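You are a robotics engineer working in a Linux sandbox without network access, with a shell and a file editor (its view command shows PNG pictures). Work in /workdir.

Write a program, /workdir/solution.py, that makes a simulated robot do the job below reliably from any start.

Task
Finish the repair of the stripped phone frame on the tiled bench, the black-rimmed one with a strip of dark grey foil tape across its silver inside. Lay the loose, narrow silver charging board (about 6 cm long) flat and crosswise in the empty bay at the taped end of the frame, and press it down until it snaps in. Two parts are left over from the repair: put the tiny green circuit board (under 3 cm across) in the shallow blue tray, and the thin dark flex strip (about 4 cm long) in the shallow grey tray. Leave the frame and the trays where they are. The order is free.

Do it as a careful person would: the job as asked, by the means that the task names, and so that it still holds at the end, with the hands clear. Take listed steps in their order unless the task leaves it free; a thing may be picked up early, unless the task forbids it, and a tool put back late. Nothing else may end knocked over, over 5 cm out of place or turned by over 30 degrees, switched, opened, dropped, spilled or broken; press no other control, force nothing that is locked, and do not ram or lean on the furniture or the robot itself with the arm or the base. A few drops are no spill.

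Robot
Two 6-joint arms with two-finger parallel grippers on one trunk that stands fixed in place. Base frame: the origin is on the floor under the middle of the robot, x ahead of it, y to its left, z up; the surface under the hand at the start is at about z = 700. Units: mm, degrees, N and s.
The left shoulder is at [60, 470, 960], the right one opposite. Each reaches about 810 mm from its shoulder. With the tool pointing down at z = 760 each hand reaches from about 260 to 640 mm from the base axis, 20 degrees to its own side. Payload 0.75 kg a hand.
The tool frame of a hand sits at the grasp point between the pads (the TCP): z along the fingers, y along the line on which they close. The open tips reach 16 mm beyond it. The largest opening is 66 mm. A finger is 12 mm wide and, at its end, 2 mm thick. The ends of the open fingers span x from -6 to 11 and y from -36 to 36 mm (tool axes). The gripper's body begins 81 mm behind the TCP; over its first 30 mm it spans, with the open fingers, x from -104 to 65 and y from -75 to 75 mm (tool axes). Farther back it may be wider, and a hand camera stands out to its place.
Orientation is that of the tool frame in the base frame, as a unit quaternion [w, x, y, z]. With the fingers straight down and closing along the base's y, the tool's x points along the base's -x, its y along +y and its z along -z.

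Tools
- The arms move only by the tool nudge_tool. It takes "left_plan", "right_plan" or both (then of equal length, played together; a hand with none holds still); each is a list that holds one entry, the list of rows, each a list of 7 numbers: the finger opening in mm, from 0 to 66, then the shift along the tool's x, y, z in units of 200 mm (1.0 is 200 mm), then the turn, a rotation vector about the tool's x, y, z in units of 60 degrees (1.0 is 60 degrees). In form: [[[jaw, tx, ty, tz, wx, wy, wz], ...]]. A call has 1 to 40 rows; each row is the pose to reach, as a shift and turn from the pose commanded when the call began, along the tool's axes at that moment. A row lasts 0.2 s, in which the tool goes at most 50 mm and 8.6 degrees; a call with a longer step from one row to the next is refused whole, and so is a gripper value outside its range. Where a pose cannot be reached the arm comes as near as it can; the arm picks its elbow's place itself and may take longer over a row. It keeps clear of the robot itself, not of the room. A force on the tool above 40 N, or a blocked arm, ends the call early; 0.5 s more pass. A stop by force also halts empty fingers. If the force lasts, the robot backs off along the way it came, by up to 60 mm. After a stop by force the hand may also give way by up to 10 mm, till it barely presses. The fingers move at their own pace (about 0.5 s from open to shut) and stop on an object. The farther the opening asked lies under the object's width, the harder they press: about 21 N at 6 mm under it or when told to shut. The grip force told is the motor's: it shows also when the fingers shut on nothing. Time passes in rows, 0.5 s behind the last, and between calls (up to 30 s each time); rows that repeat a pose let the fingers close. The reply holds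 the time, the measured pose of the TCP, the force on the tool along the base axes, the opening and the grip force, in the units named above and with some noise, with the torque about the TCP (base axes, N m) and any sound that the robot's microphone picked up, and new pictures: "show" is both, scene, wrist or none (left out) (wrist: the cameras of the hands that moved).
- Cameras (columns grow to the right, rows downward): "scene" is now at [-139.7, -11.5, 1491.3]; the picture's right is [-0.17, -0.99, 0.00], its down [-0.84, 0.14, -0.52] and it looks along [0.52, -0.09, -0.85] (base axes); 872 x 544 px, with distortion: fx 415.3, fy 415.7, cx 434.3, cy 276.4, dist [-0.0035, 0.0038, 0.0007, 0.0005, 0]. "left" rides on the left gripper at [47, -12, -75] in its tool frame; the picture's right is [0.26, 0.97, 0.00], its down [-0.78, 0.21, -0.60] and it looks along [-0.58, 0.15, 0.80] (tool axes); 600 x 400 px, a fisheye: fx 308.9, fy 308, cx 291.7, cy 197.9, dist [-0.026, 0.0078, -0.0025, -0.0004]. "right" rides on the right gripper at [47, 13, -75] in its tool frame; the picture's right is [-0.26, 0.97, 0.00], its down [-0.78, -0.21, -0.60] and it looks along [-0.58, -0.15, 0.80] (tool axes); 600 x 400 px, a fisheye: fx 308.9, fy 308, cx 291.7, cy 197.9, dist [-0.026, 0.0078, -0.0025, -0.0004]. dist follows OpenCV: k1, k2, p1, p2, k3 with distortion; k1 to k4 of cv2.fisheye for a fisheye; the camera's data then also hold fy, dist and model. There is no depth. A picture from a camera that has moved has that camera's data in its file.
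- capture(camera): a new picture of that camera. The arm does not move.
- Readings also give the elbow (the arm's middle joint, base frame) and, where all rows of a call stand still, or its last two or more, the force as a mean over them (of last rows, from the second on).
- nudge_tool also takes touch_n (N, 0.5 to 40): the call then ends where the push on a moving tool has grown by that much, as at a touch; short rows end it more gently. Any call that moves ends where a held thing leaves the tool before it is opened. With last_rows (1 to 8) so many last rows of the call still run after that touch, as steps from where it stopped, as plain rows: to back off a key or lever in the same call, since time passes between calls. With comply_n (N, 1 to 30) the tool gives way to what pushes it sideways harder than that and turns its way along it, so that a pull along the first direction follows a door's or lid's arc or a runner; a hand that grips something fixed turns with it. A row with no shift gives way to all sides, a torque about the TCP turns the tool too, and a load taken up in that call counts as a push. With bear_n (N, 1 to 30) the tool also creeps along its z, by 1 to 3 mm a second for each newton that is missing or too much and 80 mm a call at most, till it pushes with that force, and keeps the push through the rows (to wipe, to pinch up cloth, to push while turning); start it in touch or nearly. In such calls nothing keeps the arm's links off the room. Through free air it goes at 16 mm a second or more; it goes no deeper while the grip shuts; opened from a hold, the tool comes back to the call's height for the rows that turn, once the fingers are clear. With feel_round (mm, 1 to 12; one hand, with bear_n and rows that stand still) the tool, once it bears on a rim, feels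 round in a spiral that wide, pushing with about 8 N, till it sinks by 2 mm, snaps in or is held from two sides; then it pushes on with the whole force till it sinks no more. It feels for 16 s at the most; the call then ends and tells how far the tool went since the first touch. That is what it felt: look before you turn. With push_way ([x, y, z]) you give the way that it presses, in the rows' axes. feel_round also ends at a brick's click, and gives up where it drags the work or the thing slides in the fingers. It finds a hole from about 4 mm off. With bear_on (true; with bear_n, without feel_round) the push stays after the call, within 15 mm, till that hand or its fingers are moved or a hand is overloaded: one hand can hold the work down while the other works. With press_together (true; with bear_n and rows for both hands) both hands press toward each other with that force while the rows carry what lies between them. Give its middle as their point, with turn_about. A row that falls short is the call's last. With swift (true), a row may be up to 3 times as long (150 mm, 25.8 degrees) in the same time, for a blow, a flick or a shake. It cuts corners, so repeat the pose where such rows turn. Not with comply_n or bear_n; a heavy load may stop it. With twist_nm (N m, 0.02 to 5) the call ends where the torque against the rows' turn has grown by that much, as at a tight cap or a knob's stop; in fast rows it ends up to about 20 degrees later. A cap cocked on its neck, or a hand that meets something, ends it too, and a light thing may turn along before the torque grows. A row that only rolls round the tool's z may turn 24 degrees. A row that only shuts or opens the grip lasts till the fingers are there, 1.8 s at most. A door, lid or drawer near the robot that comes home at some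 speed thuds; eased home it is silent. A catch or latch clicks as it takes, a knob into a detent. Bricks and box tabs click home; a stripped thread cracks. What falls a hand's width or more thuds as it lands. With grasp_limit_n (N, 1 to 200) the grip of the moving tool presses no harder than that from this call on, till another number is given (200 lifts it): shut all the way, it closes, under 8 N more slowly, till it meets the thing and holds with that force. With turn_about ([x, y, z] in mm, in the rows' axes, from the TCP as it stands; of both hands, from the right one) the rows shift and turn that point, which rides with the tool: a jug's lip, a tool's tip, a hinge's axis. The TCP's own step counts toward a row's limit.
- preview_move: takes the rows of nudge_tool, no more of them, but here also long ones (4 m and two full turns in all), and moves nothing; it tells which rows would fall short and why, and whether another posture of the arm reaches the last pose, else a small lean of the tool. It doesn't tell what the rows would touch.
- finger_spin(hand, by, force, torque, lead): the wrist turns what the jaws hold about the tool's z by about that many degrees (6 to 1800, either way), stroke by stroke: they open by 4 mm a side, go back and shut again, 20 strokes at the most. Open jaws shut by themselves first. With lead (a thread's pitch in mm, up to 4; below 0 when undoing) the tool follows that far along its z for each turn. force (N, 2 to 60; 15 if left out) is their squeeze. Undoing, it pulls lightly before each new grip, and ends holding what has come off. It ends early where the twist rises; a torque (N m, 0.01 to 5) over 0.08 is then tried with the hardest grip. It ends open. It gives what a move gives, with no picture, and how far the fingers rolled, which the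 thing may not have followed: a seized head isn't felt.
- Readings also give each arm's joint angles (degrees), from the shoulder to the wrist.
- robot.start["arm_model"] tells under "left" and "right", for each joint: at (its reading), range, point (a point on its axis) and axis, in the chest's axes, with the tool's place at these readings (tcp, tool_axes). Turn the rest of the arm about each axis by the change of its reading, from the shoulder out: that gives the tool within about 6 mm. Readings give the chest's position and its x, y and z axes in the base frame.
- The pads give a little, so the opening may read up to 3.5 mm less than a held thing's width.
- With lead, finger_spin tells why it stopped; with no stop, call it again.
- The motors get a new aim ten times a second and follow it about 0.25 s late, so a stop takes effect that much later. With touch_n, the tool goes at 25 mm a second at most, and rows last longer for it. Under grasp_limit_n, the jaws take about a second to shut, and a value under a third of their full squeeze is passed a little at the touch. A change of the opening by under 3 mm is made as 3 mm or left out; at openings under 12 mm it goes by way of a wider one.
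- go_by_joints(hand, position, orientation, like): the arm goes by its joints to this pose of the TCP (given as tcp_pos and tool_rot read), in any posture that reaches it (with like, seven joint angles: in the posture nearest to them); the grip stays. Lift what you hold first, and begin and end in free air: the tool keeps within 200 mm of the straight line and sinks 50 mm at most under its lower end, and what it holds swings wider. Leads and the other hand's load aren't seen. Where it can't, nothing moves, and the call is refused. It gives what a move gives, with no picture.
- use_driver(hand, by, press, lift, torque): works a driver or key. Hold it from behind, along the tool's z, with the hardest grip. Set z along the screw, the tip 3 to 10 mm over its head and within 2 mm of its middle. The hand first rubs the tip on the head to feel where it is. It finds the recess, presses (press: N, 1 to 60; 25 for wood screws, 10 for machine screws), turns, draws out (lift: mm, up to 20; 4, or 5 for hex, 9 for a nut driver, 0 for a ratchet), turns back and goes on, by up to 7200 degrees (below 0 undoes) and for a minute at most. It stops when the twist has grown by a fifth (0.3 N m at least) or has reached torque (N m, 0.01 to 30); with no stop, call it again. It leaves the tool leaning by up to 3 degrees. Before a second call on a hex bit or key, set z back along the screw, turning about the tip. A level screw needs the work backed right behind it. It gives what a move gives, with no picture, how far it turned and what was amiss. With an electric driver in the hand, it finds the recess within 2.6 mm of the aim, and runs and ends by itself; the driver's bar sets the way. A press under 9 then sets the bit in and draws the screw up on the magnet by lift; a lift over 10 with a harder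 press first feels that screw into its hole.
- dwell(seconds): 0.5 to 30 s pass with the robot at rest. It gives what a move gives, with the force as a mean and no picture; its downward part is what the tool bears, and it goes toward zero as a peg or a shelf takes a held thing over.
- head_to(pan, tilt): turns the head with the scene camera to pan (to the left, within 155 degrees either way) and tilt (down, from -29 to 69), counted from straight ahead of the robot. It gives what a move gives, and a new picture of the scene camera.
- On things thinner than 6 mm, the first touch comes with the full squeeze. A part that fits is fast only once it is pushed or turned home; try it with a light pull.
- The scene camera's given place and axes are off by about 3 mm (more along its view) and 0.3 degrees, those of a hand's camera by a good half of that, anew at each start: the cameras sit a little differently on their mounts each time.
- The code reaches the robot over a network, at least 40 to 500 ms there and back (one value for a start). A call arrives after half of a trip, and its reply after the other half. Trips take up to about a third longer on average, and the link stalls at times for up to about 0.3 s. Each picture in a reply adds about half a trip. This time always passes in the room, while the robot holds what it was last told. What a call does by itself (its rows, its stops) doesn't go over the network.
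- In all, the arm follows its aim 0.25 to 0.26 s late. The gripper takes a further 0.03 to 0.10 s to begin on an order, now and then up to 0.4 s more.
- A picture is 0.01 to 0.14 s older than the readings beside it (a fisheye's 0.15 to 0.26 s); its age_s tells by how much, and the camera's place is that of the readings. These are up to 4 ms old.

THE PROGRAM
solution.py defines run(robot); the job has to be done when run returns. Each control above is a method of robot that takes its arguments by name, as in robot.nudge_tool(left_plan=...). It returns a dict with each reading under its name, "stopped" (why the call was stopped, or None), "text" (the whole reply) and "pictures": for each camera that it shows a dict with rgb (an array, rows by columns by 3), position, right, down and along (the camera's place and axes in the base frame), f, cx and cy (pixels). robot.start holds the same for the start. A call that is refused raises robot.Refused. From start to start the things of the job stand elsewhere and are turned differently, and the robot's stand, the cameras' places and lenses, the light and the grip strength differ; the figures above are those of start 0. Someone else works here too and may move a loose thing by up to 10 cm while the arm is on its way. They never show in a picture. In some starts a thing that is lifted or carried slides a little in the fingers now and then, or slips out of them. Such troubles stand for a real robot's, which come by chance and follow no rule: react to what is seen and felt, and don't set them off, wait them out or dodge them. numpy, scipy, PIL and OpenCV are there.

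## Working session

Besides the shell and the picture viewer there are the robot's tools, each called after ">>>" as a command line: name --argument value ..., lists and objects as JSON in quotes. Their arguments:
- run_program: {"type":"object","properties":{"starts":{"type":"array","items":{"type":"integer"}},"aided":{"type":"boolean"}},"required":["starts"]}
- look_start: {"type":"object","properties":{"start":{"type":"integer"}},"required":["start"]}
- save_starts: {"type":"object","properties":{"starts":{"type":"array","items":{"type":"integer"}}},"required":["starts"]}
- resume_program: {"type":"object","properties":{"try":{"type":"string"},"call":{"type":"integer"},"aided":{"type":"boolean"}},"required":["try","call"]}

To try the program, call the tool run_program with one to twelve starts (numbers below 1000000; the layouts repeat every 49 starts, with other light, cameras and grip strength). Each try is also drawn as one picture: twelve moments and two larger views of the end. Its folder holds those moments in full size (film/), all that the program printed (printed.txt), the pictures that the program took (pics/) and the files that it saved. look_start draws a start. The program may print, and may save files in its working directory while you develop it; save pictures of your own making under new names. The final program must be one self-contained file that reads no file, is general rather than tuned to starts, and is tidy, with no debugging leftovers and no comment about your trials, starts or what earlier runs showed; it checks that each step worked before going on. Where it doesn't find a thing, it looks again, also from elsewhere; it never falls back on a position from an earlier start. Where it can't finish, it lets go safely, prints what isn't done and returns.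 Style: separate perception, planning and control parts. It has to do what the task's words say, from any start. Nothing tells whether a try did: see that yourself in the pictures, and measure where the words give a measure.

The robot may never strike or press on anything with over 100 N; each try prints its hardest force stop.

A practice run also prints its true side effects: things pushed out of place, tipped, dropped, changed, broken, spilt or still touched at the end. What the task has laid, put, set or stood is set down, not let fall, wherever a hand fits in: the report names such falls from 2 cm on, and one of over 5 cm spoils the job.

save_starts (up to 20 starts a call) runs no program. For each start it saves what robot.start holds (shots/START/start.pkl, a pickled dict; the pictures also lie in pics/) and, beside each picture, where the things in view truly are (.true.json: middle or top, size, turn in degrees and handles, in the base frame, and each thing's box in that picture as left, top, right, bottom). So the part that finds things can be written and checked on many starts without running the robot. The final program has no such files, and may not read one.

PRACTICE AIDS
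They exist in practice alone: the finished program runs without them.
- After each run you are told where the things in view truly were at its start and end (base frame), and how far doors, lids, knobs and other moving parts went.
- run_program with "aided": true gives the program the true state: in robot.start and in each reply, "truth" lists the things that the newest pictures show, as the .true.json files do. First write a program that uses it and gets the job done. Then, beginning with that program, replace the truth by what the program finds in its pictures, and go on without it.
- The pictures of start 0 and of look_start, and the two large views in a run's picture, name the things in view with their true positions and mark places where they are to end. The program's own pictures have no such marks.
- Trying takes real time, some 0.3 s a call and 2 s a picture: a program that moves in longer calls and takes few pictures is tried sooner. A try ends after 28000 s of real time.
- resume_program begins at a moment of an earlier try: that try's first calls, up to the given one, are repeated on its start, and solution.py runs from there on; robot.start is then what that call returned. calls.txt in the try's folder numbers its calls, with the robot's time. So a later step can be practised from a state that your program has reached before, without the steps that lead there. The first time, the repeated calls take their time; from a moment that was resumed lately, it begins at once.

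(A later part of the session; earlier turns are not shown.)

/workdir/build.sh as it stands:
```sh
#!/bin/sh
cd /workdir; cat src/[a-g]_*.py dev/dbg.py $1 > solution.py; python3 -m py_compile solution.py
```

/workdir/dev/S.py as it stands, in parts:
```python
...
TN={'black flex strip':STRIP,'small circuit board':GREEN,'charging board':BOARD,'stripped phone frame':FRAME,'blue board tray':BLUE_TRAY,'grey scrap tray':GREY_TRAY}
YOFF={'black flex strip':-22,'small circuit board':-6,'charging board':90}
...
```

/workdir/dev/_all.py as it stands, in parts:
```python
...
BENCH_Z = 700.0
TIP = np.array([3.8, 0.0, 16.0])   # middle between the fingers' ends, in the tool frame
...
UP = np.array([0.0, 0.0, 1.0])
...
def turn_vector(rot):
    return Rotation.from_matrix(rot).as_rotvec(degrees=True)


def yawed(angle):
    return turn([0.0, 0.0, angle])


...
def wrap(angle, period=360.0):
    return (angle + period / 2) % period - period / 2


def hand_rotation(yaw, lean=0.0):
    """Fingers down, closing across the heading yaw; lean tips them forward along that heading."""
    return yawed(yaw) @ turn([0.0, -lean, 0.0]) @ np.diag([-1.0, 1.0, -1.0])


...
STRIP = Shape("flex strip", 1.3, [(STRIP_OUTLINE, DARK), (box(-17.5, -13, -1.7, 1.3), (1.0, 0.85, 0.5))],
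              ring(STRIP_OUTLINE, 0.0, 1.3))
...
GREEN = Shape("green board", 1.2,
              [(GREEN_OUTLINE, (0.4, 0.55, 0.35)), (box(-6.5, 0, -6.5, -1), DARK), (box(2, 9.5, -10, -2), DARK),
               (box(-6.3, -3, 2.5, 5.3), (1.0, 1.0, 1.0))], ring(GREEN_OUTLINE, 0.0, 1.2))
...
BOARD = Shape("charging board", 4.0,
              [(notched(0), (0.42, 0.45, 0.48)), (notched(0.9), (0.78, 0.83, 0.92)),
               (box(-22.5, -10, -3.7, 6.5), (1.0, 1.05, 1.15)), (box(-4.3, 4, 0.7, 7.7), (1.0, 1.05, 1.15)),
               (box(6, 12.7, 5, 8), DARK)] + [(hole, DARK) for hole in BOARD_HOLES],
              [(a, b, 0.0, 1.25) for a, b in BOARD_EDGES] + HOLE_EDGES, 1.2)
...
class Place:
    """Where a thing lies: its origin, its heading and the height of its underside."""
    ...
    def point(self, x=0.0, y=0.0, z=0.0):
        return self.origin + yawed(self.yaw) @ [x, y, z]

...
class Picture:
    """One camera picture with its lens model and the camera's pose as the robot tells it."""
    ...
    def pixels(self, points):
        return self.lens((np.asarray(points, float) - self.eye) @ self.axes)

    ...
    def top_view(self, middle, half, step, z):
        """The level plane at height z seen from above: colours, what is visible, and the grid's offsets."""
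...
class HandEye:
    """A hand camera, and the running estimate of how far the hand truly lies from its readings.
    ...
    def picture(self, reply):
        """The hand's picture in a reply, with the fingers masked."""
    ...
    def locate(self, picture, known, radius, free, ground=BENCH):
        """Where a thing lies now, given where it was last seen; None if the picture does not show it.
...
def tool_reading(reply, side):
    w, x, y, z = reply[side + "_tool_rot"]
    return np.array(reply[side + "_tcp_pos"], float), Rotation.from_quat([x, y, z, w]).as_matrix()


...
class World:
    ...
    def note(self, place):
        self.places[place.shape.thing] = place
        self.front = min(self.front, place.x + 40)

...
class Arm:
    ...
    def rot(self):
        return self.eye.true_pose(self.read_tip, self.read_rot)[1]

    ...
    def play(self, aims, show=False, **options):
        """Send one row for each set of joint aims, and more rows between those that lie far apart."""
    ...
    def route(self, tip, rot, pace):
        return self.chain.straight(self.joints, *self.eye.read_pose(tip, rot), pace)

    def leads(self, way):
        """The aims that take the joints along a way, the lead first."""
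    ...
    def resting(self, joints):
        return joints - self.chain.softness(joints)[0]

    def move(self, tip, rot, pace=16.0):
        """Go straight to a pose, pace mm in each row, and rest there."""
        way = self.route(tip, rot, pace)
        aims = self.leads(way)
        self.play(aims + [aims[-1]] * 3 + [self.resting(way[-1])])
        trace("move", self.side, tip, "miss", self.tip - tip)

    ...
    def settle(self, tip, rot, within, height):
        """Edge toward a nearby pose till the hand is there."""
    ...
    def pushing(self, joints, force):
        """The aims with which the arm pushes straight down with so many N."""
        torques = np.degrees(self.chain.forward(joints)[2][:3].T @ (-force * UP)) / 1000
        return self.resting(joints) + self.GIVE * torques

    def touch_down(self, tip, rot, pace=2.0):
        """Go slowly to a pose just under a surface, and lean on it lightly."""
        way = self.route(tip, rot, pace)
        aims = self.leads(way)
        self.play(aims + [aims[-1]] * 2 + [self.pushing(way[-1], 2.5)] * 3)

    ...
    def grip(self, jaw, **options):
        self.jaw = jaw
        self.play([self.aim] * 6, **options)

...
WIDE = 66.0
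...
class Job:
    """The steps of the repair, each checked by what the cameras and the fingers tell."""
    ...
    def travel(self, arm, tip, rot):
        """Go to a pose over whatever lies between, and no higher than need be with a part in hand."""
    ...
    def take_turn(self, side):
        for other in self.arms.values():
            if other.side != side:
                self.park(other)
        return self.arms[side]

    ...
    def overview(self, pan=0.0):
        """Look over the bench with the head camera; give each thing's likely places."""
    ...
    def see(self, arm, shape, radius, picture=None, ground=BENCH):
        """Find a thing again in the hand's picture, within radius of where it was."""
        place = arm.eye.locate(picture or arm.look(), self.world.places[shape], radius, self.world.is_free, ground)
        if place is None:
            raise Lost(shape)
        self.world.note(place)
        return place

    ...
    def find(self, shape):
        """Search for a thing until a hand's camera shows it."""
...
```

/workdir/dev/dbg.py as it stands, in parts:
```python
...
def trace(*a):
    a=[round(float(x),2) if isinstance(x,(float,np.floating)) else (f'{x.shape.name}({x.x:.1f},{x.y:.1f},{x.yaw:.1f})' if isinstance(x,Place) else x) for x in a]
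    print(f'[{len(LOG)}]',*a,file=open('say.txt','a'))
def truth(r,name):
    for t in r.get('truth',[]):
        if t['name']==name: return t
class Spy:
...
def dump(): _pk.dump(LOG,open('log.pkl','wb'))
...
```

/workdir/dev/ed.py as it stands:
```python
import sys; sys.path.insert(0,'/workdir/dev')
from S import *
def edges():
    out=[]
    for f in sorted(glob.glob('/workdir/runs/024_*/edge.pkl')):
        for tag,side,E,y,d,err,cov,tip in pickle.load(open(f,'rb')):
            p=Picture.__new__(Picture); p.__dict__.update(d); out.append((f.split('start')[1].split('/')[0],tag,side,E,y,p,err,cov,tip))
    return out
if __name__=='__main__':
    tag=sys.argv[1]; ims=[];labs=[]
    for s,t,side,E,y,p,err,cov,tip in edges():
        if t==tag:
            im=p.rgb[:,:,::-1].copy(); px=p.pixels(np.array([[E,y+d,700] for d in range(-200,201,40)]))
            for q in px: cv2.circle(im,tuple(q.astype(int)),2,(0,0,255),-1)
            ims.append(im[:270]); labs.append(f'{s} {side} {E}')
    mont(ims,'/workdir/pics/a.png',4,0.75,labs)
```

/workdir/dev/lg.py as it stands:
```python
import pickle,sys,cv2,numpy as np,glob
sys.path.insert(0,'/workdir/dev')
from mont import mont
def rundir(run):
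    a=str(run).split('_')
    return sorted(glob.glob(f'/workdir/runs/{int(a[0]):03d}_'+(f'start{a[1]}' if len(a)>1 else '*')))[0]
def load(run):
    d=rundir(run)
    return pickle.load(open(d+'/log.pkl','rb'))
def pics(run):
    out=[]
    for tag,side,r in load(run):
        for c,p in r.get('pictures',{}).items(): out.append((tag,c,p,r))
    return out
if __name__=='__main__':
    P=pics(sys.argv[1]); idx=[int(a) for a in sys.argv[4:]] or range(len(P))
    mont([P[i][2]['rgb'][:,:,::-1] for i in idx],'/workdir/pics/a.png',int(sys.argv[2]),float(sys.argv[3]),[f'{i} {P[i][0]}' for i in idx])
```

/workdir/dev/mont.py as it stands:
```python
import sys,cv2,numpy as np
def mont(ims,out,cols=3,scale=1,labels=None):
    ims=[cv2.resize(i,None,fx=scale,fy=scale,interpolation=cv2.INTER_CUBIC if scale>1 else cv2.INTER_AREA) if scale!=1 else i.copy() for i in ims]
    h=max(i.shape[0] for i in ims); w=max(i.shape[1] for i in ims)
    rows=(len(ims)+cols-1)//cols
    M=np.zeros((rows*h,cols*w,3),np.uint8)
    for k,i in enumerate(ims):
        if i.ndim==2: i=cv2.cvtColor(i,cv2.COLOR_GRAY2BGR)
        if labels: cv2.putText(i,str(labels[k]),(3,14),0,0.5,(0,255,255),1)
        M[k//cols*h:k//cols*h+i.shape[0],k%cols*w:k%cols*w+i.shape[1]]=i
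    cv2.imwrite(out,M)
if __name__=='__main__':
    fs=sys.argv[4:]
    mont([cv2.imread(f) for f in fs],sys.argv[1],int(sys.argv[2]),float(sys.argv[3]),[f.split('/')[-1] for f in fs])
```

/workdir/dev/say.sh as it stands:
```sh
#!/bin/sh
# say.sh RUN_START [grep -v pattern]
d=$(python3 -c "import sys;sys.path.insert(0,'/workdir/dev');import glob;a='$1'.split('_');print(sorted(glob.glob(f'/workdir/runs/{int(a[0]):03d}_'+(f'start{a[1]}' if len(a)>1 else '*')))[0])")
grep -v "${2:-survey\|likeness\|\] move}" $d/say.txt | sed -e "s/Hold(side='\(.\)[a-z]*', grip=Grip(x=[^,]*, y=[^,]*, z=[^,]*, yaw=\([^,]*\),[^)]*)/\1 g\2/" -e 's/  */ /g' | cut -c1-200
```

View /workdir/pics/b.png

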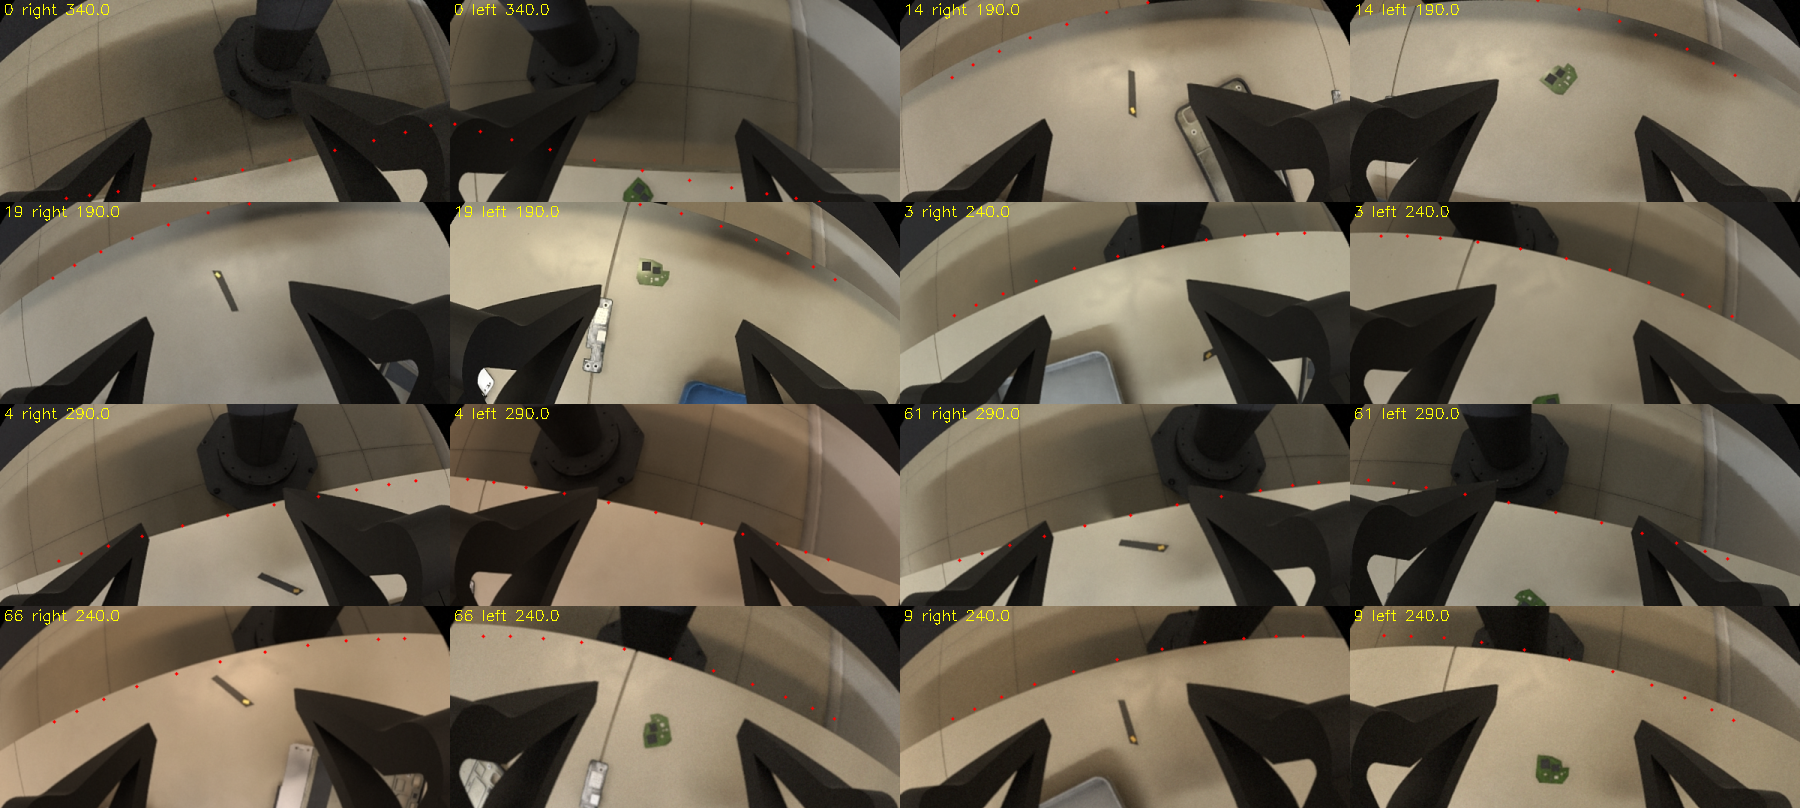

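View /workdir/pics/a.png

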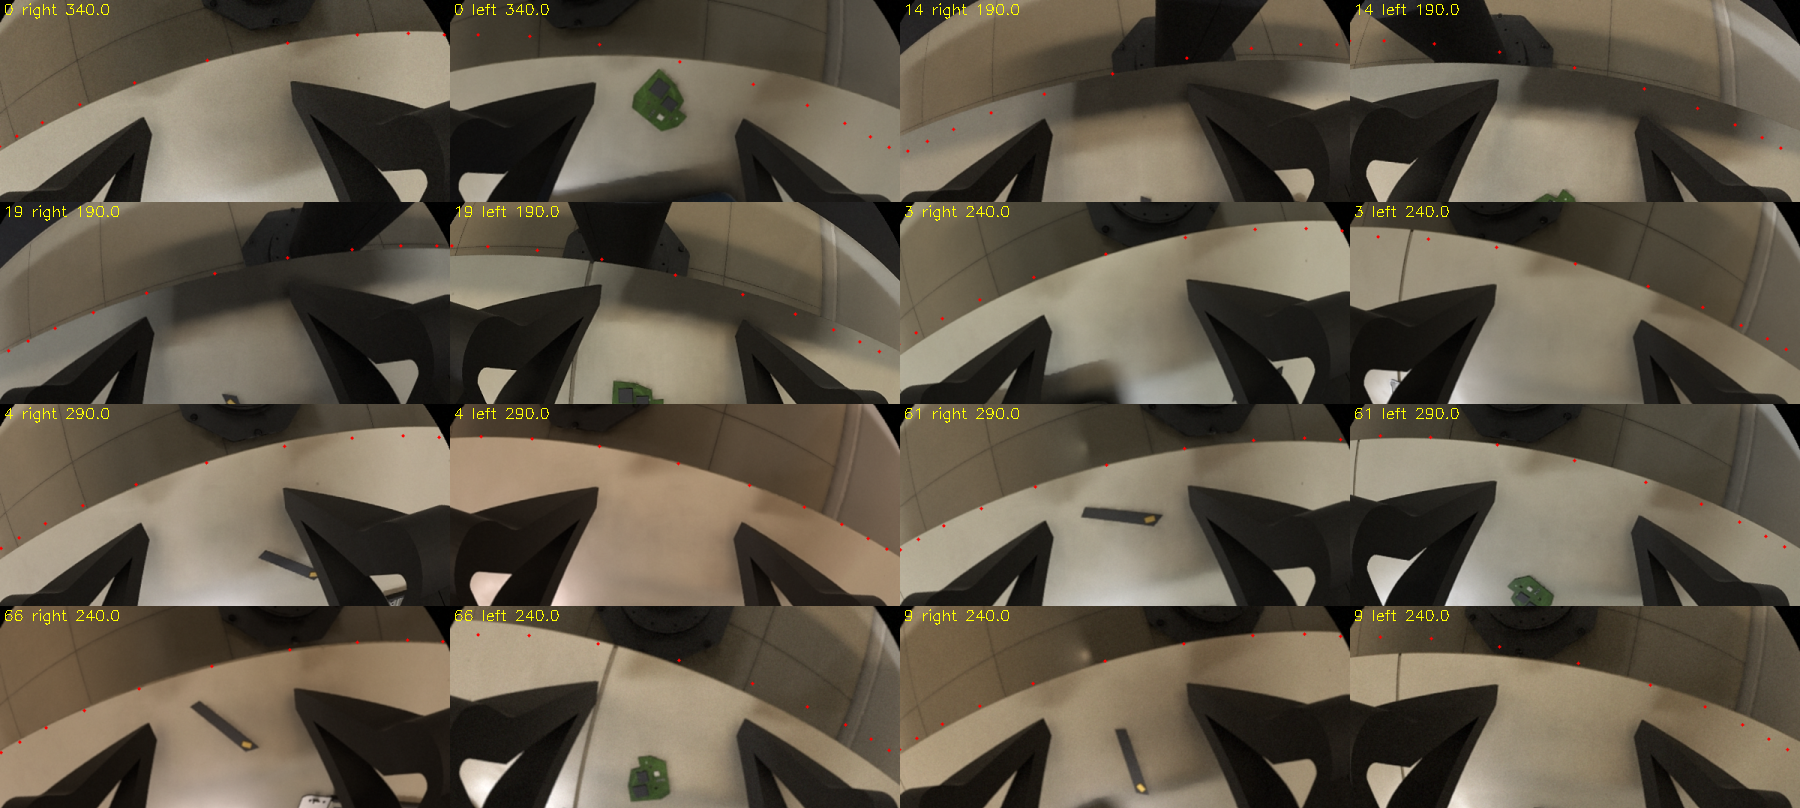

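```bash
cd /workdir; python3 - <<'E'
import sys; sys.path.insert(0,'dev')
from S import *
P=pics(22); ims=[]
for i in (-3,-2):
    tag,c,p,r=P[i]; pic=Picture(p); tcp,rot=tool_reading(r,'right'); tip=tcp+rot@TIP
    im=cv2.resize(np.clip((pic.rgb[:,:,::-1]/255.)**0.6*255,0,255).astype(np.uint8),None,fx=4,fy=4,interpolation=cv2.INTER_CUBIC)
    for x in range(-120,81,20):
        for b in range(0,161,20):
            q=pic.pixels(tip+rot@[x,0,-b])*4+1.5
            cv2.circle(im,tuple(q.astype(int)),3,(0,0,255) if x and b%100 else (0,255,0),-1)
    c0=(pic.pixels(tip+rot@[-20,0,-80])*4).astype(int); ims.append(im[max(0,c0[1]-330):c0[1]+330,max(0,c0[0]-400):c0[0]+400])
mont(ims,'pics/a.png',2,1.0,['a','b'])
E
```

```text
(no output)
```

View /workdir/pics/a.png

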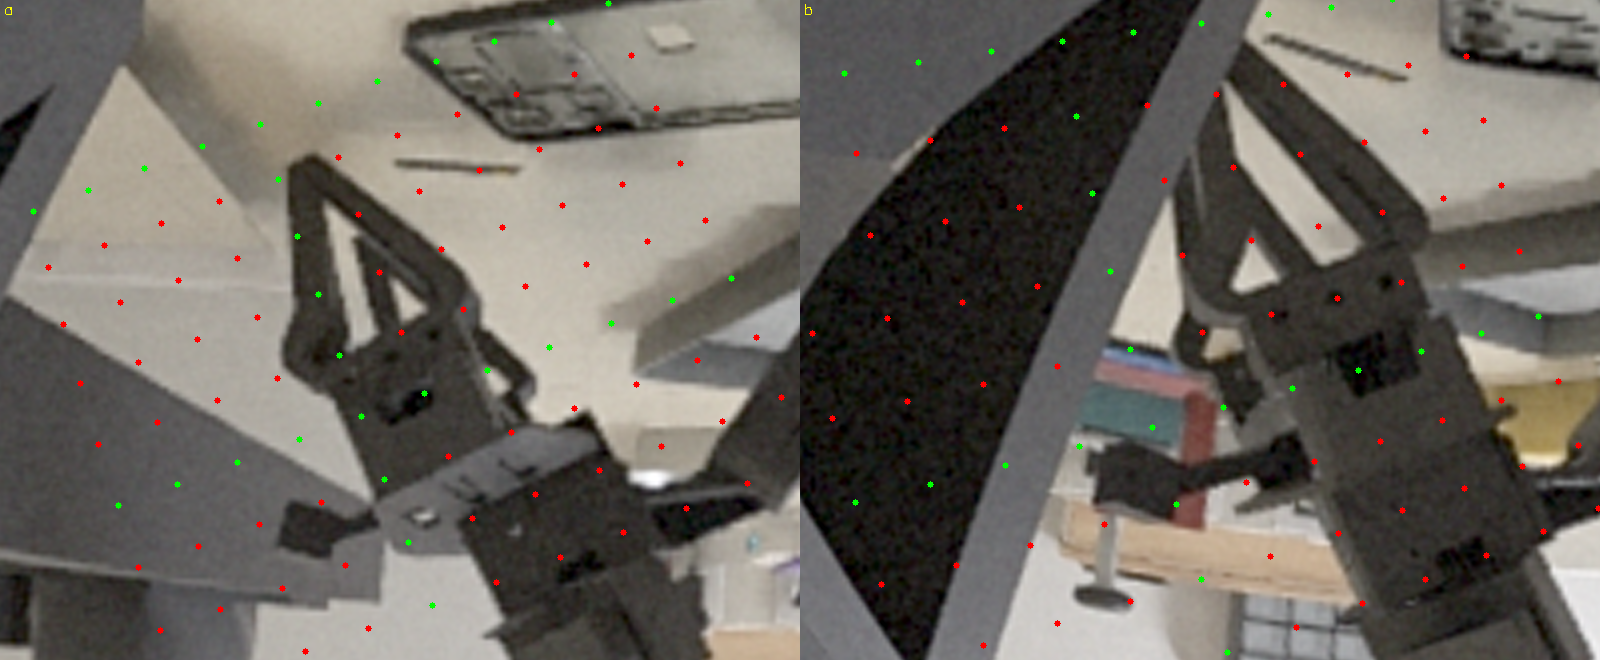

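```bash
cd /workdir; python3 - <<'E'
import sys; sys.path.insert(0,'dev')
from S import *
P=pics(22); ims=[]
tag,c,p,r=P[-3]; pic=Picture(p); tcp,rot=tool_reading(r,'right'); tip=tcp+rot@TIP
im=cv2.resize(np.clip((pic.rgb[:,:,::-1]/255.)**0.6*255,0,255).astype(np.uint8),None,fx=4,fy=4,interpolation=cv2.INTER_CUBIC)
c0=(pic.pixels(tip+rot@[-20,0,-80])*4).astype(int); o=np.array([c0[0]-400,c0[1]-330])
near=pic.pixels(tip+rot@[0,33,0])*4; far=pic.pixels(tip+rot@[0,-33,0])*4; print(near-o,far-o)
sh=np.array([305,158])-(near-o) 
for x in range(-120,81,20):
    for b in range(0,161,20):
        q=pic.pixels(tip+rot@[x,0,-b])*4+sh
        cv2.circle(im,tuple(q.astype(int)),3,(0,0,255) if x%100 and b%100 else (0,255,0),-1)
cv2.imwrite('pics/a.png',im[o[1]+100:o[1]+800,o[0]+200:o[0]+1000])
E
```

```text
[238.82  82.5 ] [275.76 157.74]
```

View /workdir/pics/a.png

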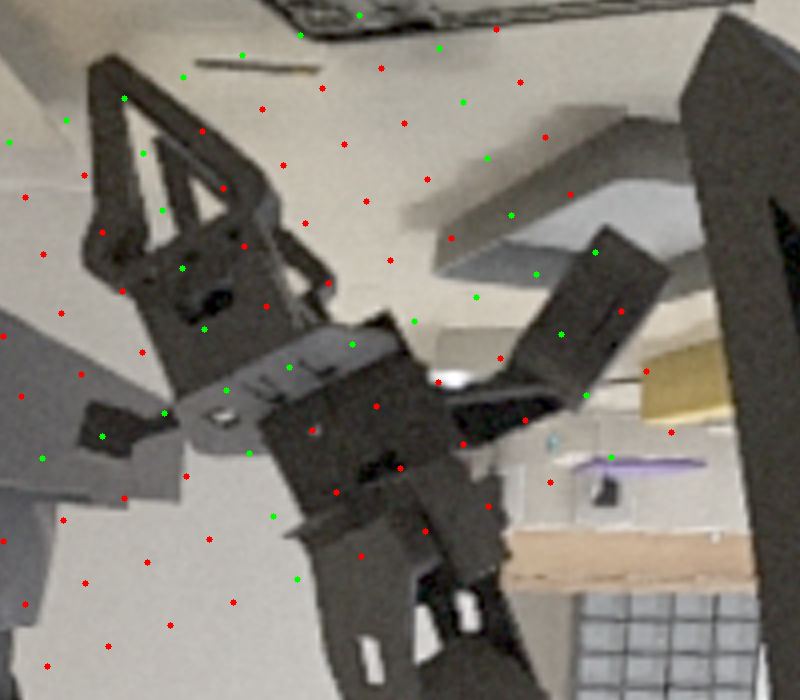

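```bash
cd /workdir; cat > dev/ed2.py <<'E'
import sys; sys.path.insert(0,'/workdir/dev')
from ed import *
from scipy.ndimage import correlate1d
def edge_lines(picture, middle, reach):
    step=(picture.eye[2]-BENCH_Z)/260
    half=max(reach,150*step)
    colours,visible,offsets=picture.top_view(middle,half+12*step,step,BENCH_Z)
    count=len(offsets)//8
    def strips(a): return a[:8*count].reshape(count,8,*a.shape[1:]).mean(1)
    values=strips(np.log(colours+12.0)); seen=cv2.erode((strips(visible)==1).astype(np.uint8),np.ones((1,13),np.uint8))
    ys=strips(offsets)
    kernel=np.array([1,1,0.5,-0.5,-2,-3,0,3,2,0.5,-0.5,-1,-1]); kernel=kernel/4
    x=np.arange(-6,7); kernel=np.sign(x)*np.array([0,1.0,1,0.3,-0.2,-0.3,-0.27])[np.abs(x)]
    r=np.linalg.norm(correlate1d(values,kernel,axis=1),axis=2)
    votes=r**2/(r**2+0.15**2)*seen
    slopes=np.tan(np.radians(np.arange(-7,7.01,0.2)))
    cols=np.arange(len(offsets))[None,None,:]+(slopes[:,None]*ys[None,:]/step)[:,:,None]
    rows=np.broadcast_to(np.arange(count)[None,:,None],cols.shape)
    tot=map_coordinates(votes,[rows,cols],order=1).sum(1); n=map_coordinates(seen.astype(float),[rows,cols],order=1).sum(1)
    score=tot/(n+3); score[:,np.abs(offsets)>reach]=0
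    out=[]
    for _ in range(4):
        k,c=np.unravel_index(score.argmax(),score.shape); out.append((round(score[k,c],2),round(middle[0]+offsets[c],1),round(np.degrees(np.arctan(slopes[k])),1),int(n[k,c])))
        score[:,max(0,c-10):c+11]=0
    return out
for s,t,side,E,y,p,err,cov,tip in edges():
    if t in sys.argv[1:]:
        m,reach=((290,y),115) if 'far' in t else ((E,y),25)
        L=edge_lines(p,m,reach); print(s,t,side[0],E,' '.join(f'[{a} {b-E:.1f} {c} n{d}]' for a,b,c,d in L[:3]))
E
python3 dev/ed2.py far near | sort -k2,2 -s; python3 dev/ed2.py far2 at | sort -k2,2 -s | cut -c1-70
```

```text
0 far r 340.0 [0.87 1.9 -1.2 n24] [0.69 -63.0 0.0 n28] [0.39 -52.9 -5.6 n24]
0 far l 340.0 [0.76 -3.8 -7.0 n23] [0.56 -76.7 -7.0 n40] [0.3 4.1 -2.8 n24]
14 far r 190.0 [0.6 -3.6 3.8 n24] [0.33 -11.7 -1.4 n20] [0.29 19.9 3.8 n42]
14 far l 190.0 [0.72 -13.3 -6.8 n9] [0.42 178.6 -4.0 n26] [0.4 209.7 -6.4 n29]
19 far r 190.0 [0.63 -5.0 0.0 n23] [0.37 -13.0 -4.2 n19] [0.35 213.0 -6.4 n26]
19 far l 190.0 [0.77 -10.9 0.8 n20] [0.41 156.6 -2.6 n23] [0.4 -2.7 -5.0 n26]
3 far r 240.0 [0.93 3.1 -1.6 n42] [0.41 -5.0 -6.4 n42] [0.35 74.9 -4.8 n21]
3 far l 240.0 [0.93 1.7 1.4 n42] [0.41 -6.2 6.6 n42] [0.35 9.6 6.8 n42]
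4 far r 290.0 [0.88 -1.5 -2.6 n22] [0.59 -32.1 -2.6 n42] [0.44 -24.1 1.6 n42]
4 far l 290.0 [0.85 -1.5 -1.6 n18] [0.58 -36.2 -1.2 n41] [0.45 -9.6 6.2 n28]
61 far r 290.0 [0.86 -0.7 0.8 n19] [0.65 100.6 -7.0 n28] [0.57 -32.3 0.6 n42]
61 far l 290.0 [0.86 1.5 -1.0 n19] [0.61 -24.2 -1.0 n41] [0.49 -6.6 6.6 n26]
66 far r 240.0 [0.92 -6.6 0.0 n42] [0.42 -14.6 -5.2 n42] [0.32 1.4 -6.4 n42]
66 far l 240.0 [0.92 4.7 3.8 n42] [0.49 -4.0 -2.2 n42] [0.43 -13.3 -7.0 n42]
9 far r 240.0 [0.92 4.6 0.0 n42] [0.51 -4.1 -6.2 n42] [0.37 93.9 -6.8 n24]
9 far l 240.0 [0.93 -2.0 -4.2 n42] [0.67 152.5 -7.0 n28] [0.48 -10.0 2.4 n42]
0 near r 340.0 [0.92 0.4 -0.8 n40] [0.63 -24.8 0.4 n24] [0.51 -4.4 -6.6 n40]
0 near l 340.0 [0.62 -1.3 -7.0 n40] [0.39 -9.1 -1.8 n40] [0.32 3.5 -3.6 n40]
14 near r 190.0 [0.86 0.0 5.0 n40] [0.54 -4.9 0.0 n40] [0.46 19.7 5.0 n20]
14 near l 190.0 [0.89 1.3 -7.0 n40] [0.53 -3.5 -4.0 n40] [0.44 -8.3 2.8 n40]
19 near r 190.0 [0.84 0.5 0.4 n40] [0.47 -4.5 -3.2 n40] [0.38 5.9 -6.6 n30]
19 near l 190.0 [0.9 -0.5 -2.8 n40] [0.57 -6.3 -3.4 n40] [0.39 -12.2 3.4 n40]
3 near r 240.0 [0.92 0.0 -2.6 n40] [0.66 -24.7 -1.6 n20] [0.47 -5.7 -7.0 n38]
3 near l 240.0 [0.92 -0.9 2.8 n40] [0.38 -23.8 -7.0 n40] [0.35 -5.7 -3.4 n40]
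4 near r 290.0 [0.92 -0.9 -2.4 n40] [0.39 -24.4 5.2 n28] [0.39 -5.9 -7.0 n40]
4 near l 290.0 [0.92 -0.4 0.0 n40] [0.42 -5.4 4.4 n40] [0.34 4.5 6.2 n40]
61 near r 290.0 [0.92 -0.4 0.8 n40] [0.4 -5.4 -5.2 n40] [0.4 25.0 4.0 n20]
61 near l 290.0 [0.92 -1.4 -1.6 n40] [0.44 -23.9 -7.0 n37] [0.42 -6.3 4.0 n40]
66 near r 240.0 [0.9 -0.4 0.4 n40] [0.42 -5.3 -6.0 n40] [0.31 4.5 -6.2 n40]
66 near l 240.0 [0.92 2.2 5.2 n40] [0.53 -24.7 0.8 n20] [0.49 -2.6 -0.4 n40]
9 near r 240.0 [0.92 0.0 -1.4 n40] [0.7 -24.9 -0.8 n22] [0.49 -4.9 -6.4 n40]
9 near l 240.0 [0.92 1.8 -4.2 n40] [0.48 -7.1 5.8 n40] [0.39 -16.0 -3.4 n40]
0 at r 340.0 [0.87 -0.4 -1.2 n24] [0.3 -24.8 -5.4 n40] [0.3 4.3 6.4 n2
0 at l 340.0 [0.67 -2.1 -7.0 n28] [0.3 2.5 0.0 n20] [0.26 7.2 6.4 n22]
14 at r 190.0 [0.74 0.0 4.6 n20] [0.61 -20.9 5.2 n40] [0.38 -6.2 -7.0 
14 at l 190.0 [0.81 2.6 -7.0 n21] [0.61 -19.5 -7.0 n40] [0.38 -24.7 -1
19 at r 190.0 [0.77 0.0 0.8 n19] [0.6 -19.8 0.0 n40] [0.37 -14.5 5.2 n
19 at l 190.0 [0.81 0.0 -3.4 n18] [0.56 -21.0 -2.8 n40] [0.33 -4.8 5.2
3 at r 240.0 [0.88 -4.4 -2.8 n31] [0.81 1.3 -2.6 n23] [0.34 -9.2 5.6 n
3 at l 240.0 [0.88 -0.4 3.0 n26] [0.88 -6.5 2.8 n34] [0.34 -11.2 -7.0 
4 at r 290.0 [0.88 -0.4 -2.6 n26] [0.79 -5.7 -2.6 n39] [0.34 4.4 7.0 n
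4 at l 290.0 [0.88 0.0 0.0 n25] [0.72 -6.6 0.0 n40] [0.28 4.8 6.4 n25]
61 at r 290.0 [0.87 0.0 1.2 n25] [0.76 -5.3 1.2 n39] [0.35 25.0 7.0 n2
61 at l 290.0 [0.88 -6.1 -1.6 n37] [0.87 -1.3 -1.6 n24] [0.33 -11.0 6.
66 at r 240.0 [0.87 0.0 0.8 n22] [0.76 -7.3 0.8 n40] [0.38 -13.8 -5.8 
66 at l 240.0 [0.88 2.6 5.4 n26] [0.86 -3.0 5.2 n31] [0.42 -7.8 -3.0 n
9 at r 240.0 [0.85 0.4 -1.2 n22] [0.8 -4.4 -1.2 n30] [0.32 -9.2 4.6 n3
9 at l 240.0 [0.87 -4.8 -4.0 n32] [0.87 1.7 -4.0 n22] [0.48 -9.6 6.0 n
0 far2 r 340.0 [0.88 1.8 -1.2 n24] [0.75 -63.7 0.0 n29] [0.42 -52.9 -5
0 far2 l 340.0 [0.76 -2.7 -7.0 n23] [0.47 -75.1 -7.0 n39] [0.31 5.9 1.
14 far2 r 190.0 [0.61 -2.1 4.2 n27] [0.32 -14.5 -3.4 n19] [0.32 21.4 3
14 far2 l 190.0 [0.73 -3.3 -6.8 n23] [0.56 -11.3 -1.4 n18] [0.42 180.8
19 far2 r 190.0 [0.62 -2.6 0.0 n24] [0.36 212.9 1.0 n28] [0.35 -10.7 -
19 far2 l 190.0 [0.75 -7.3 0.0 n22] [0.37 150.7 0.8 n23] [0.37 0.7 -5.
3 far2 r 240.0 [0.93 2.8 -1.6 n42] [0.4 -5.2 -6.6 n42] [0.36 74.7 -2.6
3 far2 l 240.0 [0.93 0.3 1.4 n42] [0.44 -7.7 6.8 n42] [0.32 8.4 7.0 n4
4 far2 r 290.0 [0.87 -0.7 -2.4 n21] [0.59 -34.0 -2.2 n41] [0.43 -25.1 
4 far2 l 290.0 [0.87 -1.5 0.0 n21] [0.6 -33.5 0.0 n42] [0.45 -9.5 6.2 
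61 far2 r 290.0 [0.86 -0.7 0.0 n19] [0.59 102.7 -7.0 n28] [0.56 -32.3 
61 far2 l 290.0 [0.86 -0.7 -1.4 n19] [0.61 -28.5 -1.4 n42] [0.47 -8.8 
66 far2 r 240.0 [0.92 -5.5 -0.8 n42] [0.39 -13.5 -6.6 n42] [0.35 2.6 -
66 far2 l 240.0 [0.92 0.8 4.6 n42] [0.49 -7.2 0.0 n42] [0.43 -16.6 -6.
9 far2 r 240.0 [0.92 2.1 -0.8 n42] [0.46 -5.9 -6.2 n42] [0.37 95.7 -3.
9 far2 l 240.0 [0.92 -0.4 -3.8 n42] [0.6 154.4 -7.0 n29] [0.48 164.6 2
```

```bash
cd /workdir; cat > dev/e15.py <<'E'
def run(robot):
    robot=Spy(robot)
    try: main(robot)
    finally: dump()
TNAME={STRIP:'black flex strip',GREEN:'small circuit board',BOARD:'charging board'}
def main(robot):
    J=Job(robot); J.overview()
    for part,side in ((GREEN,'left'),(STRIP,'right')):
        A=J.take_turn(side); A.jaw=WIDE; pl=J.world.places[part]
        J.travel(A,pl.point(0,0,40),hand_rotation(0)); J.see(A,part,130)
        def T():
            t=truth(A.reply,TNAME[part]); return np.array([*t['centre'][:2],t['yaw']])
        modes=[('top',0,0,0,14,4),('top',0,0,0,14,9),('top',0,0,0,8,4),('cage',5.1,-1.3,0,24.5,2),('cage',2,-1.3,0,25.5,2)] if part is GREEN else \
              [('top',0,0,90,22,4),('top',0,0,90,22,9),('top',0,0,90,12,4),('cage',0,0,0,8,2)]
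        for mode,x,y,gy,gap,f in modes:
          for sense in (1,-1):
            try:
                pl=J.world.places[part]; flip=0 if abs(wrap(pl.yaw+gy+sense*20))<90 else 180
                def pose():
                    pl=J.world.places[part]; return pl.point(x,y,1.0 if mode=='top' else 0),hand_rotation(pl.yaw+gy+flip)
                A.jaw=40.0; tip,rot=pose(); A.move(tip+14*UP,rot,6.0); J.see(A,part,20)
                tip,rot=pose(); A.move(tip+6*UP,rot,4.0); J.see(A,part,6)
                tip,rot=pose(); A.jaw=gap+(5 if mode=='cage' else 0); A.settle(tip+4*UP,rot,0.6,2.0); A.touch_down(tip-2*UP,rot)
                if mode=='cage': A.grip(gap)
                t0=T(); r0=A.rot; z0=A.tip[2]; g=A.gap
                way=A.route(tip-2*UP,yawed(40*sense)@rot,2.0); aims=[a+A.pushing(j,f)-A.resting(j) for a,j in zip(A.leads(way),way)]
                A.play([A.pushing(A.joints,f)]*2+aims+[aims[-1]]*2+[A.pushing(way[-1],2)])
                t1=T(); turned=turn_vector(A.rot@r0.T); z1=A.tip[2]
                A.play([A.resting(A.joints)]); A.move(A.tip+8*UP,A.rot,3.0); t2=T()
                trace('TRIAL',part.name[:4],mode,x,gap,f,'gap',g,'z',z0-700,z1-700,'hand',turned,'part',(t1-t0)[:2],wrap(t1[2]-t0[2]),'lift',t2-t1)
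                J.world.note(replace(J.world.places[part],yaw=J.world.places[part].yaw+wrap(t2[2]-t0[2])))
            except Lost: trace('TR lost'); J.find(part)
            except Trouble as e: trace('TR',e); A.move(A.tip+12*UP,A.rot,3.0)
E
./build.sh dev/e15.py
```

```text
(no output)
```

>>> run_program --starts '[6]' --aided true

```text
start 6: the program crashed; ended at 23 s after 8 calls; force stops 0; side effects: none; picture: runs/025_start6/film.png
truly, at the start (base frame, mm): stripped phone frame middle [425.0, -32.0, 703.0], turned 29.0 degrees; small circuit board middle [306.0, 148.0, 701.0], turned 50.0 degrees; board tray top [500.0, 170.0, 702.0], turned -90.0 degrees; black flex strip middle [385.0, -192.0, 701.0], turned 169.0 degrees; scrap tray top [471.0, -375.0, 702.0], turned -4.0 degrees; grey scrap tray middle [471.0, -375.0, 712.0], turned -4.0 degrees; charging board middle [370.0, 80.0, 702.0], turned -90.0 degrees; foil tape strip middle [400.0, -65.0, 702.0], turned 29.0 degrees; foil tape tail middle [390.0, -47.0, 702.0], turned to -0.2 degrees (shut 0.0, open 100.0); far board catch middle [355.0, -35.0, 703.0], slid to -0.0 (shut 0.0, open 1.0); narrow charger lead tip middle [593.0, -493.0, 703.0], turned 179.0 degrees; foil tape tail middle [382.0, -33.0, 702.0], turned to 0.2 degrees (shut 0.0, open 100.0); blue board tray middle [500.0, 170.0, 712.0], turned -90.0 degrees; wide charger lead tip middle [659.0, -468.0, 703.0], turned 135.0 degrees; gold phone back cover middle [809.0, -268.0, 961.0], turned -147.0 degrees; white charging lead middle [674.0, -532.0, 711.0]
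truly, at the end (base frame, mm): stripped phone frame middle [425.0, -32.0, 703.0], turned 29.0 degrees; small circuit board middle [342.0, 231.0, 701.0], turned 47.0 degrees; board tray top [500.0, 170.0, 702.0], turned -90.0 degrees; black flex strip middle [385.0, -192.0, 701.0], turned 169.0 degrees; scrap tray top [471.0, -375.0, 702.0], turned -4.0 degrees; charging board middle [370.0, 80.0, 702.0], turned -90.0 degrees; blue board tray middle [500.0, 170.0, 712.0], turned -90.0 degrees; foil tape tail middle [382.0, -33.0, 702.0], turned to 0.2 degrees (shut 0.0, open 100.0); foil tape tail middle [390.0, -47.0, 702.0], turned to -0.2 degrees (shut 0.0, open 100.0); foil tape strip middle [400.0, -65.0, 702.0], turned 29.0 degrees; empty red can middle [566.0, 404.0, 768.0], turned -132.0 degrees; white backlight panel middle [667.0, 276.0, 713.0], turned -128.0 degrees; small ivory phone shell middle [679.0, 251.0, 709.0], turned -95.0 degrees; grey scrap tray middle [471.0, -375.0, 712.0], turned -4.0 degrees; black phone back cover middle [709.0, 217.0, 702.0], turned -52.0 degrees; white tablet back cover middle [681.0, 322.0, 707.0], turned -89.0 degrees
truly, parts that move: foil tape tail turns from 0 (shut) to 100 (open) degrees: -0.2 at the start, -0.2 to -0.2 on the way, -0.2 at the end; far board catch slides from 0 (shut) to 1 (open) mm: -0 at the start, -0 to -0 on the way, -0 at the end; foil tape tail turns from 0 (shut) to 100 (open) degrees: 0.2 at the start, 0.2 to 0.2 on the way, 0.2 at the end
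Traceback (most recent call last):
  File "solution.py", line 1342, in run
    try: main(robot)
         ~~~~^^^^^^^
  File "solution.py", line 1349, in main
    J.travel(A,pl.point(0,0,40),hand_rotation(0)); J.see(A,part,130)
                                                   ~~~~~^^^^^^^^^^^^
  File "solution.py", line 1058, in see
    raise Lost(shape)
<run_path>.Lost: the green board is not where it was
```

```bash
cd /workdir; dev/say.sh 25 | grep 'TR\|lost\|STOP' | cut -c1-190 | head -40
```

```text
(no output)
```

```bash
cd /workdir; sed -i 's/^        J.travel(A,pl.point(0,0,40),hand_rotation(0)); J.see(A,part,130)/        J.travel(A,pl.point(0,0,40),hand_rotation(0))\n        try: J.see(A,part,130)\n        except Lost: J.find(part)/' dev/e15.py; ./build.sh dev/e15.py
```

```text
(no output)
```

>>> run_program --starts '[6]' --aided true

```text
start 6: the program ran to its end; ended at 474 s after 217 calls; force stops 0; side effects: none; picture: runs/026_start6/film.png
truly, at the start (base frame, mm): stripped phone frame middle [425.0, -32.0, 703.0], turned 29.0 degrees; small circuit board middle [306.0, 148.0, 701.0], turned 50.0 degrees; board tray top [500.0, 170.0, 702.0], turned -90.0 degrees; black flex strip middle [385.0, -192.0, 701.0], turned 169.0 degrees; scrap tray top [471.0, -375.0, 702.0], turned -4.0 degrees; grey scrap tray middle [471.0, -375.0, 712.0], turned -4.0 degrees; charging board middle [370.0, 80.0, 702.0], turned -90.0 degrees; foil tape strip middle [400.0, -65.0, 702.0], turned 29.0 degrees; foil tape tail middle [390.0, -47.0, 702.0], turned to -0.2 degrees (shut 0.0, open 100.0); far board catch middle [355.0, -35.0, 703.0], slid to -0.0 (shut 0.0, open 1.0); narrow charger lead tip middle [593.0, -493.0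, 703.0], turned 179.0 degrees; foil tape tail middle [382.0, -33.0, 702.0], turned to 0.2 degrees (shut 0.0, open 100.0); blue board tray middle [500.0, 170.0, 712.0], turned -90.0 degrees; wide charger lead tip middle [659.0, -468.0, 703.0], turned 135.0 degrees; gold phone back cover middle [809.0, -268.0, 961.0], turned -147.0 degrees; white charging lead middle [674.0, -532.0, 711.0]
truly, at the end (base frame, mm): stripped phone frame middle [425.0, -32.0, 703.0], turned 29.0 degrees; small circuit board middle [309.0, 53.0, 701.0], turned 125.0 degrees; board tray top [500.0, 170.0, 702.0], turned -90.0 degrees; black flex strip middle [394.0, -188.0, 701.0], turned 154.0 degrees; scrap tray top [471.0, -375.0, 702.0], turned -4.0 degrees; near board catch middle [386.0, -90.0, 703.0], slid to -0.0 (shut 0.0, open 1.0); foil tape strip middle [400.0, -65.0, 702.0], turned 29.0 degrees; foil tape tail middle [390.0, -47.0, 702.0], turned to -0.2 degrees (shut 0.0, open 100.0); foil tape tail middle [382.0, -33.0, 702.0], turned to 0.2 degrees (shut 0.0, open 100.0); far board catch middle [355.0, -35.0, 703.0], slid to -0.0 (shut 0.0, open 1.0); grey scrap tray middle [471.0, -375.0, 712.0], turned -4.0 degrees; charging board middle [370.0, 80.0, 702.0], turned -90.0 degrees; narrow charger lead tip middle [593.0, -493.0, 703.0], turned 179.0 degrees; blue board tray middle [500.0, 170.0, 712.0], turned -90.0 degrees; empty red can middle [566.0, 404.0, 768.0], turned -132.0 degrees; white charging lead middle [674.0, -532.0, 711.0]
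truly, parts that move: foil tape tail turns from 0 (shut) to 100 (open) degrees: -0.2 at the start, -0.2 to -0.2 on the way, -0.2 at the end; far board catch slides from 0 (shut) to 1 (open) mm: -0 at the start, -0 to -0 on the way, -0 at the end; foil tape tail turns from 0 (shut) to 100 (open) degrees: 0.2 at the start, 0.2 to 0.2 on the way, 0.2 at the end; near board catch slides from 0 (shut) to 1 (open) mm: -0 at the start, -0 to -0 on the way, -0 at the end
```

```bash
cd /workdir; dev/say.sh 26 | grep 'TR\|lost\|STOP' | cut -c1-190 | head -40
```

```text
[19] TRIAL gree top 0 14 4 gap 14.0 z 1.08 1.17 hand [ 0.24 -0.03 39.86] part [ 1. -1.] 15.0 lift [0. 0. 0.]
[31] TRIAL gree top 0 14 4 gap 14.0 z 1.3 1.4 hand [ -0.15 -0.3 -39.93] part [0. 0.] -9.0 lift [0. 0. 0.]
[41] TRIAL gree top 0 14 9 gap 14.0 z 1.28 0.88 hand [ 0.05 0.1 39.84] part [1. 1.] 35.0 lift [0. 0. 0.]
[54] TRIAL gree top 0 14 9 gap 14.0 z 0.94 1.08 hand [ -0.56 -0.19 -39.86] part [1. 0.] -2.0 lift [0. 1. 0.]
[66] TRIAL gree top 0 8 4 gap 8.0 z 1.31 1.29 hand [-0.29 -0.1 40.1 ] part [0. 0.] 7.0 lift [0. 0. 0.]
[82] TRIAL gree top 0 8 4 gap 8.0 z 1.15 0.97 hand [ -0.15 -0.08 -40.02] part [0. 0.] -1.0 lift [0. 0. 0.]
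[92] TRIAL gree cage 5.1 24.5 2 gap 24.2 z -0.15 -0.07 hand [-0.3 -0.14 39.81] part [3. 2.] 32.0 lift [0. 0. 0.]
[105] TRIAL gree cage 5.1 24.5 2 gap 24.0 z -0.13 -0.13 hand [ -0.11 -0.2 -40.02] part [-3. -1.] -21.0 lift [0. 0. 0.]
[115] TRIAL gree cage 2 25.5 2 gap 25.2 z -0.06 -0.07 hand [-0.06 0.1 40.17] part [1. 2.] 29.0 lift [0. 0. 0.]
[124] TRIAL gree cage 2 25.5 2 gap 25.2 z -0.2 -0.21 hand [ -0.09 -0.31 -40.07] part [-1. -1.] -15.0 lift [0. 0. 0.]
[139] TRIAL flex top 0 22 4 gap 22.0 z 1.58 1.35 hand [-0.04 0.11 39.79] part [1. 2.] 28.0 lift [0. 0. 0.]
[151] TRIAL flex top 0 22 4 gap 22.2 z 1.37 1.35 hand [ 0.22 0.13 -40.17] part [2. 0.] -39.0 lift [0. 0. 0.]
[161] TRIAL flex top 0 22 9 gap 22.0 z 1.45 1.45 hand [ 0.24 -0.16 40.04] part [-2. -3.] 7.0 lift [0. 0. 0.]
[173] TRIAL flex top 0 22 9 gap 22.0 z 2.13 1.68 hand [ -0.06 0.3 -39.38] part [2. 2.] -12.0 lift [1. 0. 0.]
[184] TRIAL flex top 0 12 4 gap 12.0 z 1.38 1.7 hand [ 0.21 -0.37 39.95] part [-1. -1.] 2.0 lift [0. 0. 0.]
[192] TRIAL flex top 0 12 4 gap 12.0 z 1.62 1.44 hand [ 0.3 0.09 -39.63] part [2. 2.] -6.0 lift [0. 0. 0.]
[206] TRIAL flex cage 0 8 2 gap 7.5 z 0.75 0.71 hand [ 0.11 -0.23 40.4 ] part [1. 2.] 37.0 lift [ 0. -1. 1.]
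[218] TRIAL flex cage 0 8 2 gap 8.0 z -0.3 0.03 hand [ 0.31 -0.21 -40.21] part [ 1. -1.] -32.0 lift [-1. 0. -1.]
```

```bash
cd /workdir; cat > dev/rect.py <<'E'
import sys; sys.path.insert(0,'/workdir/dev')
from S import *
L=load(26); st=L[0][2]; eyes={s:HandEye(s,st) for s in('left','right')}; acc={}
for n,kw,r in L[1:]:
    for side in eyes:
        if side in r.get('pictures',{}):
            name='small circuit board' if side=='left' else 'black flex strip'; sh=TN[name]; t=truth(r,name)
            pic=eyes[side].picture(r)
            if not t: continue
            pl=eyes[side].locate(pic,Place(sh,*t['centre'][:2],t['yaw']+YOFF[name]),15,lambda p:True)
            if pl is None or pl.shape is not sh or pic.read_tip[2]>725: continue
            xs,ys=np.meshgrid(np.arange(-24,24,0.05),np.arange(15,-15,-0.05))
            P=np.dstack([xs,ys,np.full_like(xs,1.1)])@yawed(pl.yaw).T+pl.origin
            at=pic.pixels(P).astype(np.float32)
            im=cv2.remap(pic.rgb,at,None,cv2.INTER_CUBIC).astype(float); w=(cv2.remap(pic.hidden,at,None,0,borderValue=1)==0)[...,None]
            a=acc.setdefault(side,[0,0]); a[0]=a[0]+im*w; a[1]=a[1]+w
ims=[]
for side,(a,w) in acc.items():
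    im=np.ascontiguousarray(np.clip(a/np.maximum(w,1)*1.3,0,255).astype(np.uint8)[:,:,::-1]); print(side,w.max())
    for x in range(-24,25,2):
        for y in range(-14,15,2): cv2.circle(im,(int((x+24)*20),int((15-y)*20)),2 if x%10==0 and y%10==0 else 1,(0,0,255),-1)
    ims.append(im)
cv2.imwrite('/workdir/pics/a.png',np.hstack([ims[0][:,160:800],ims[1]]))
E
python3 dev/rect.py
```

```text
left 20
right 16
```

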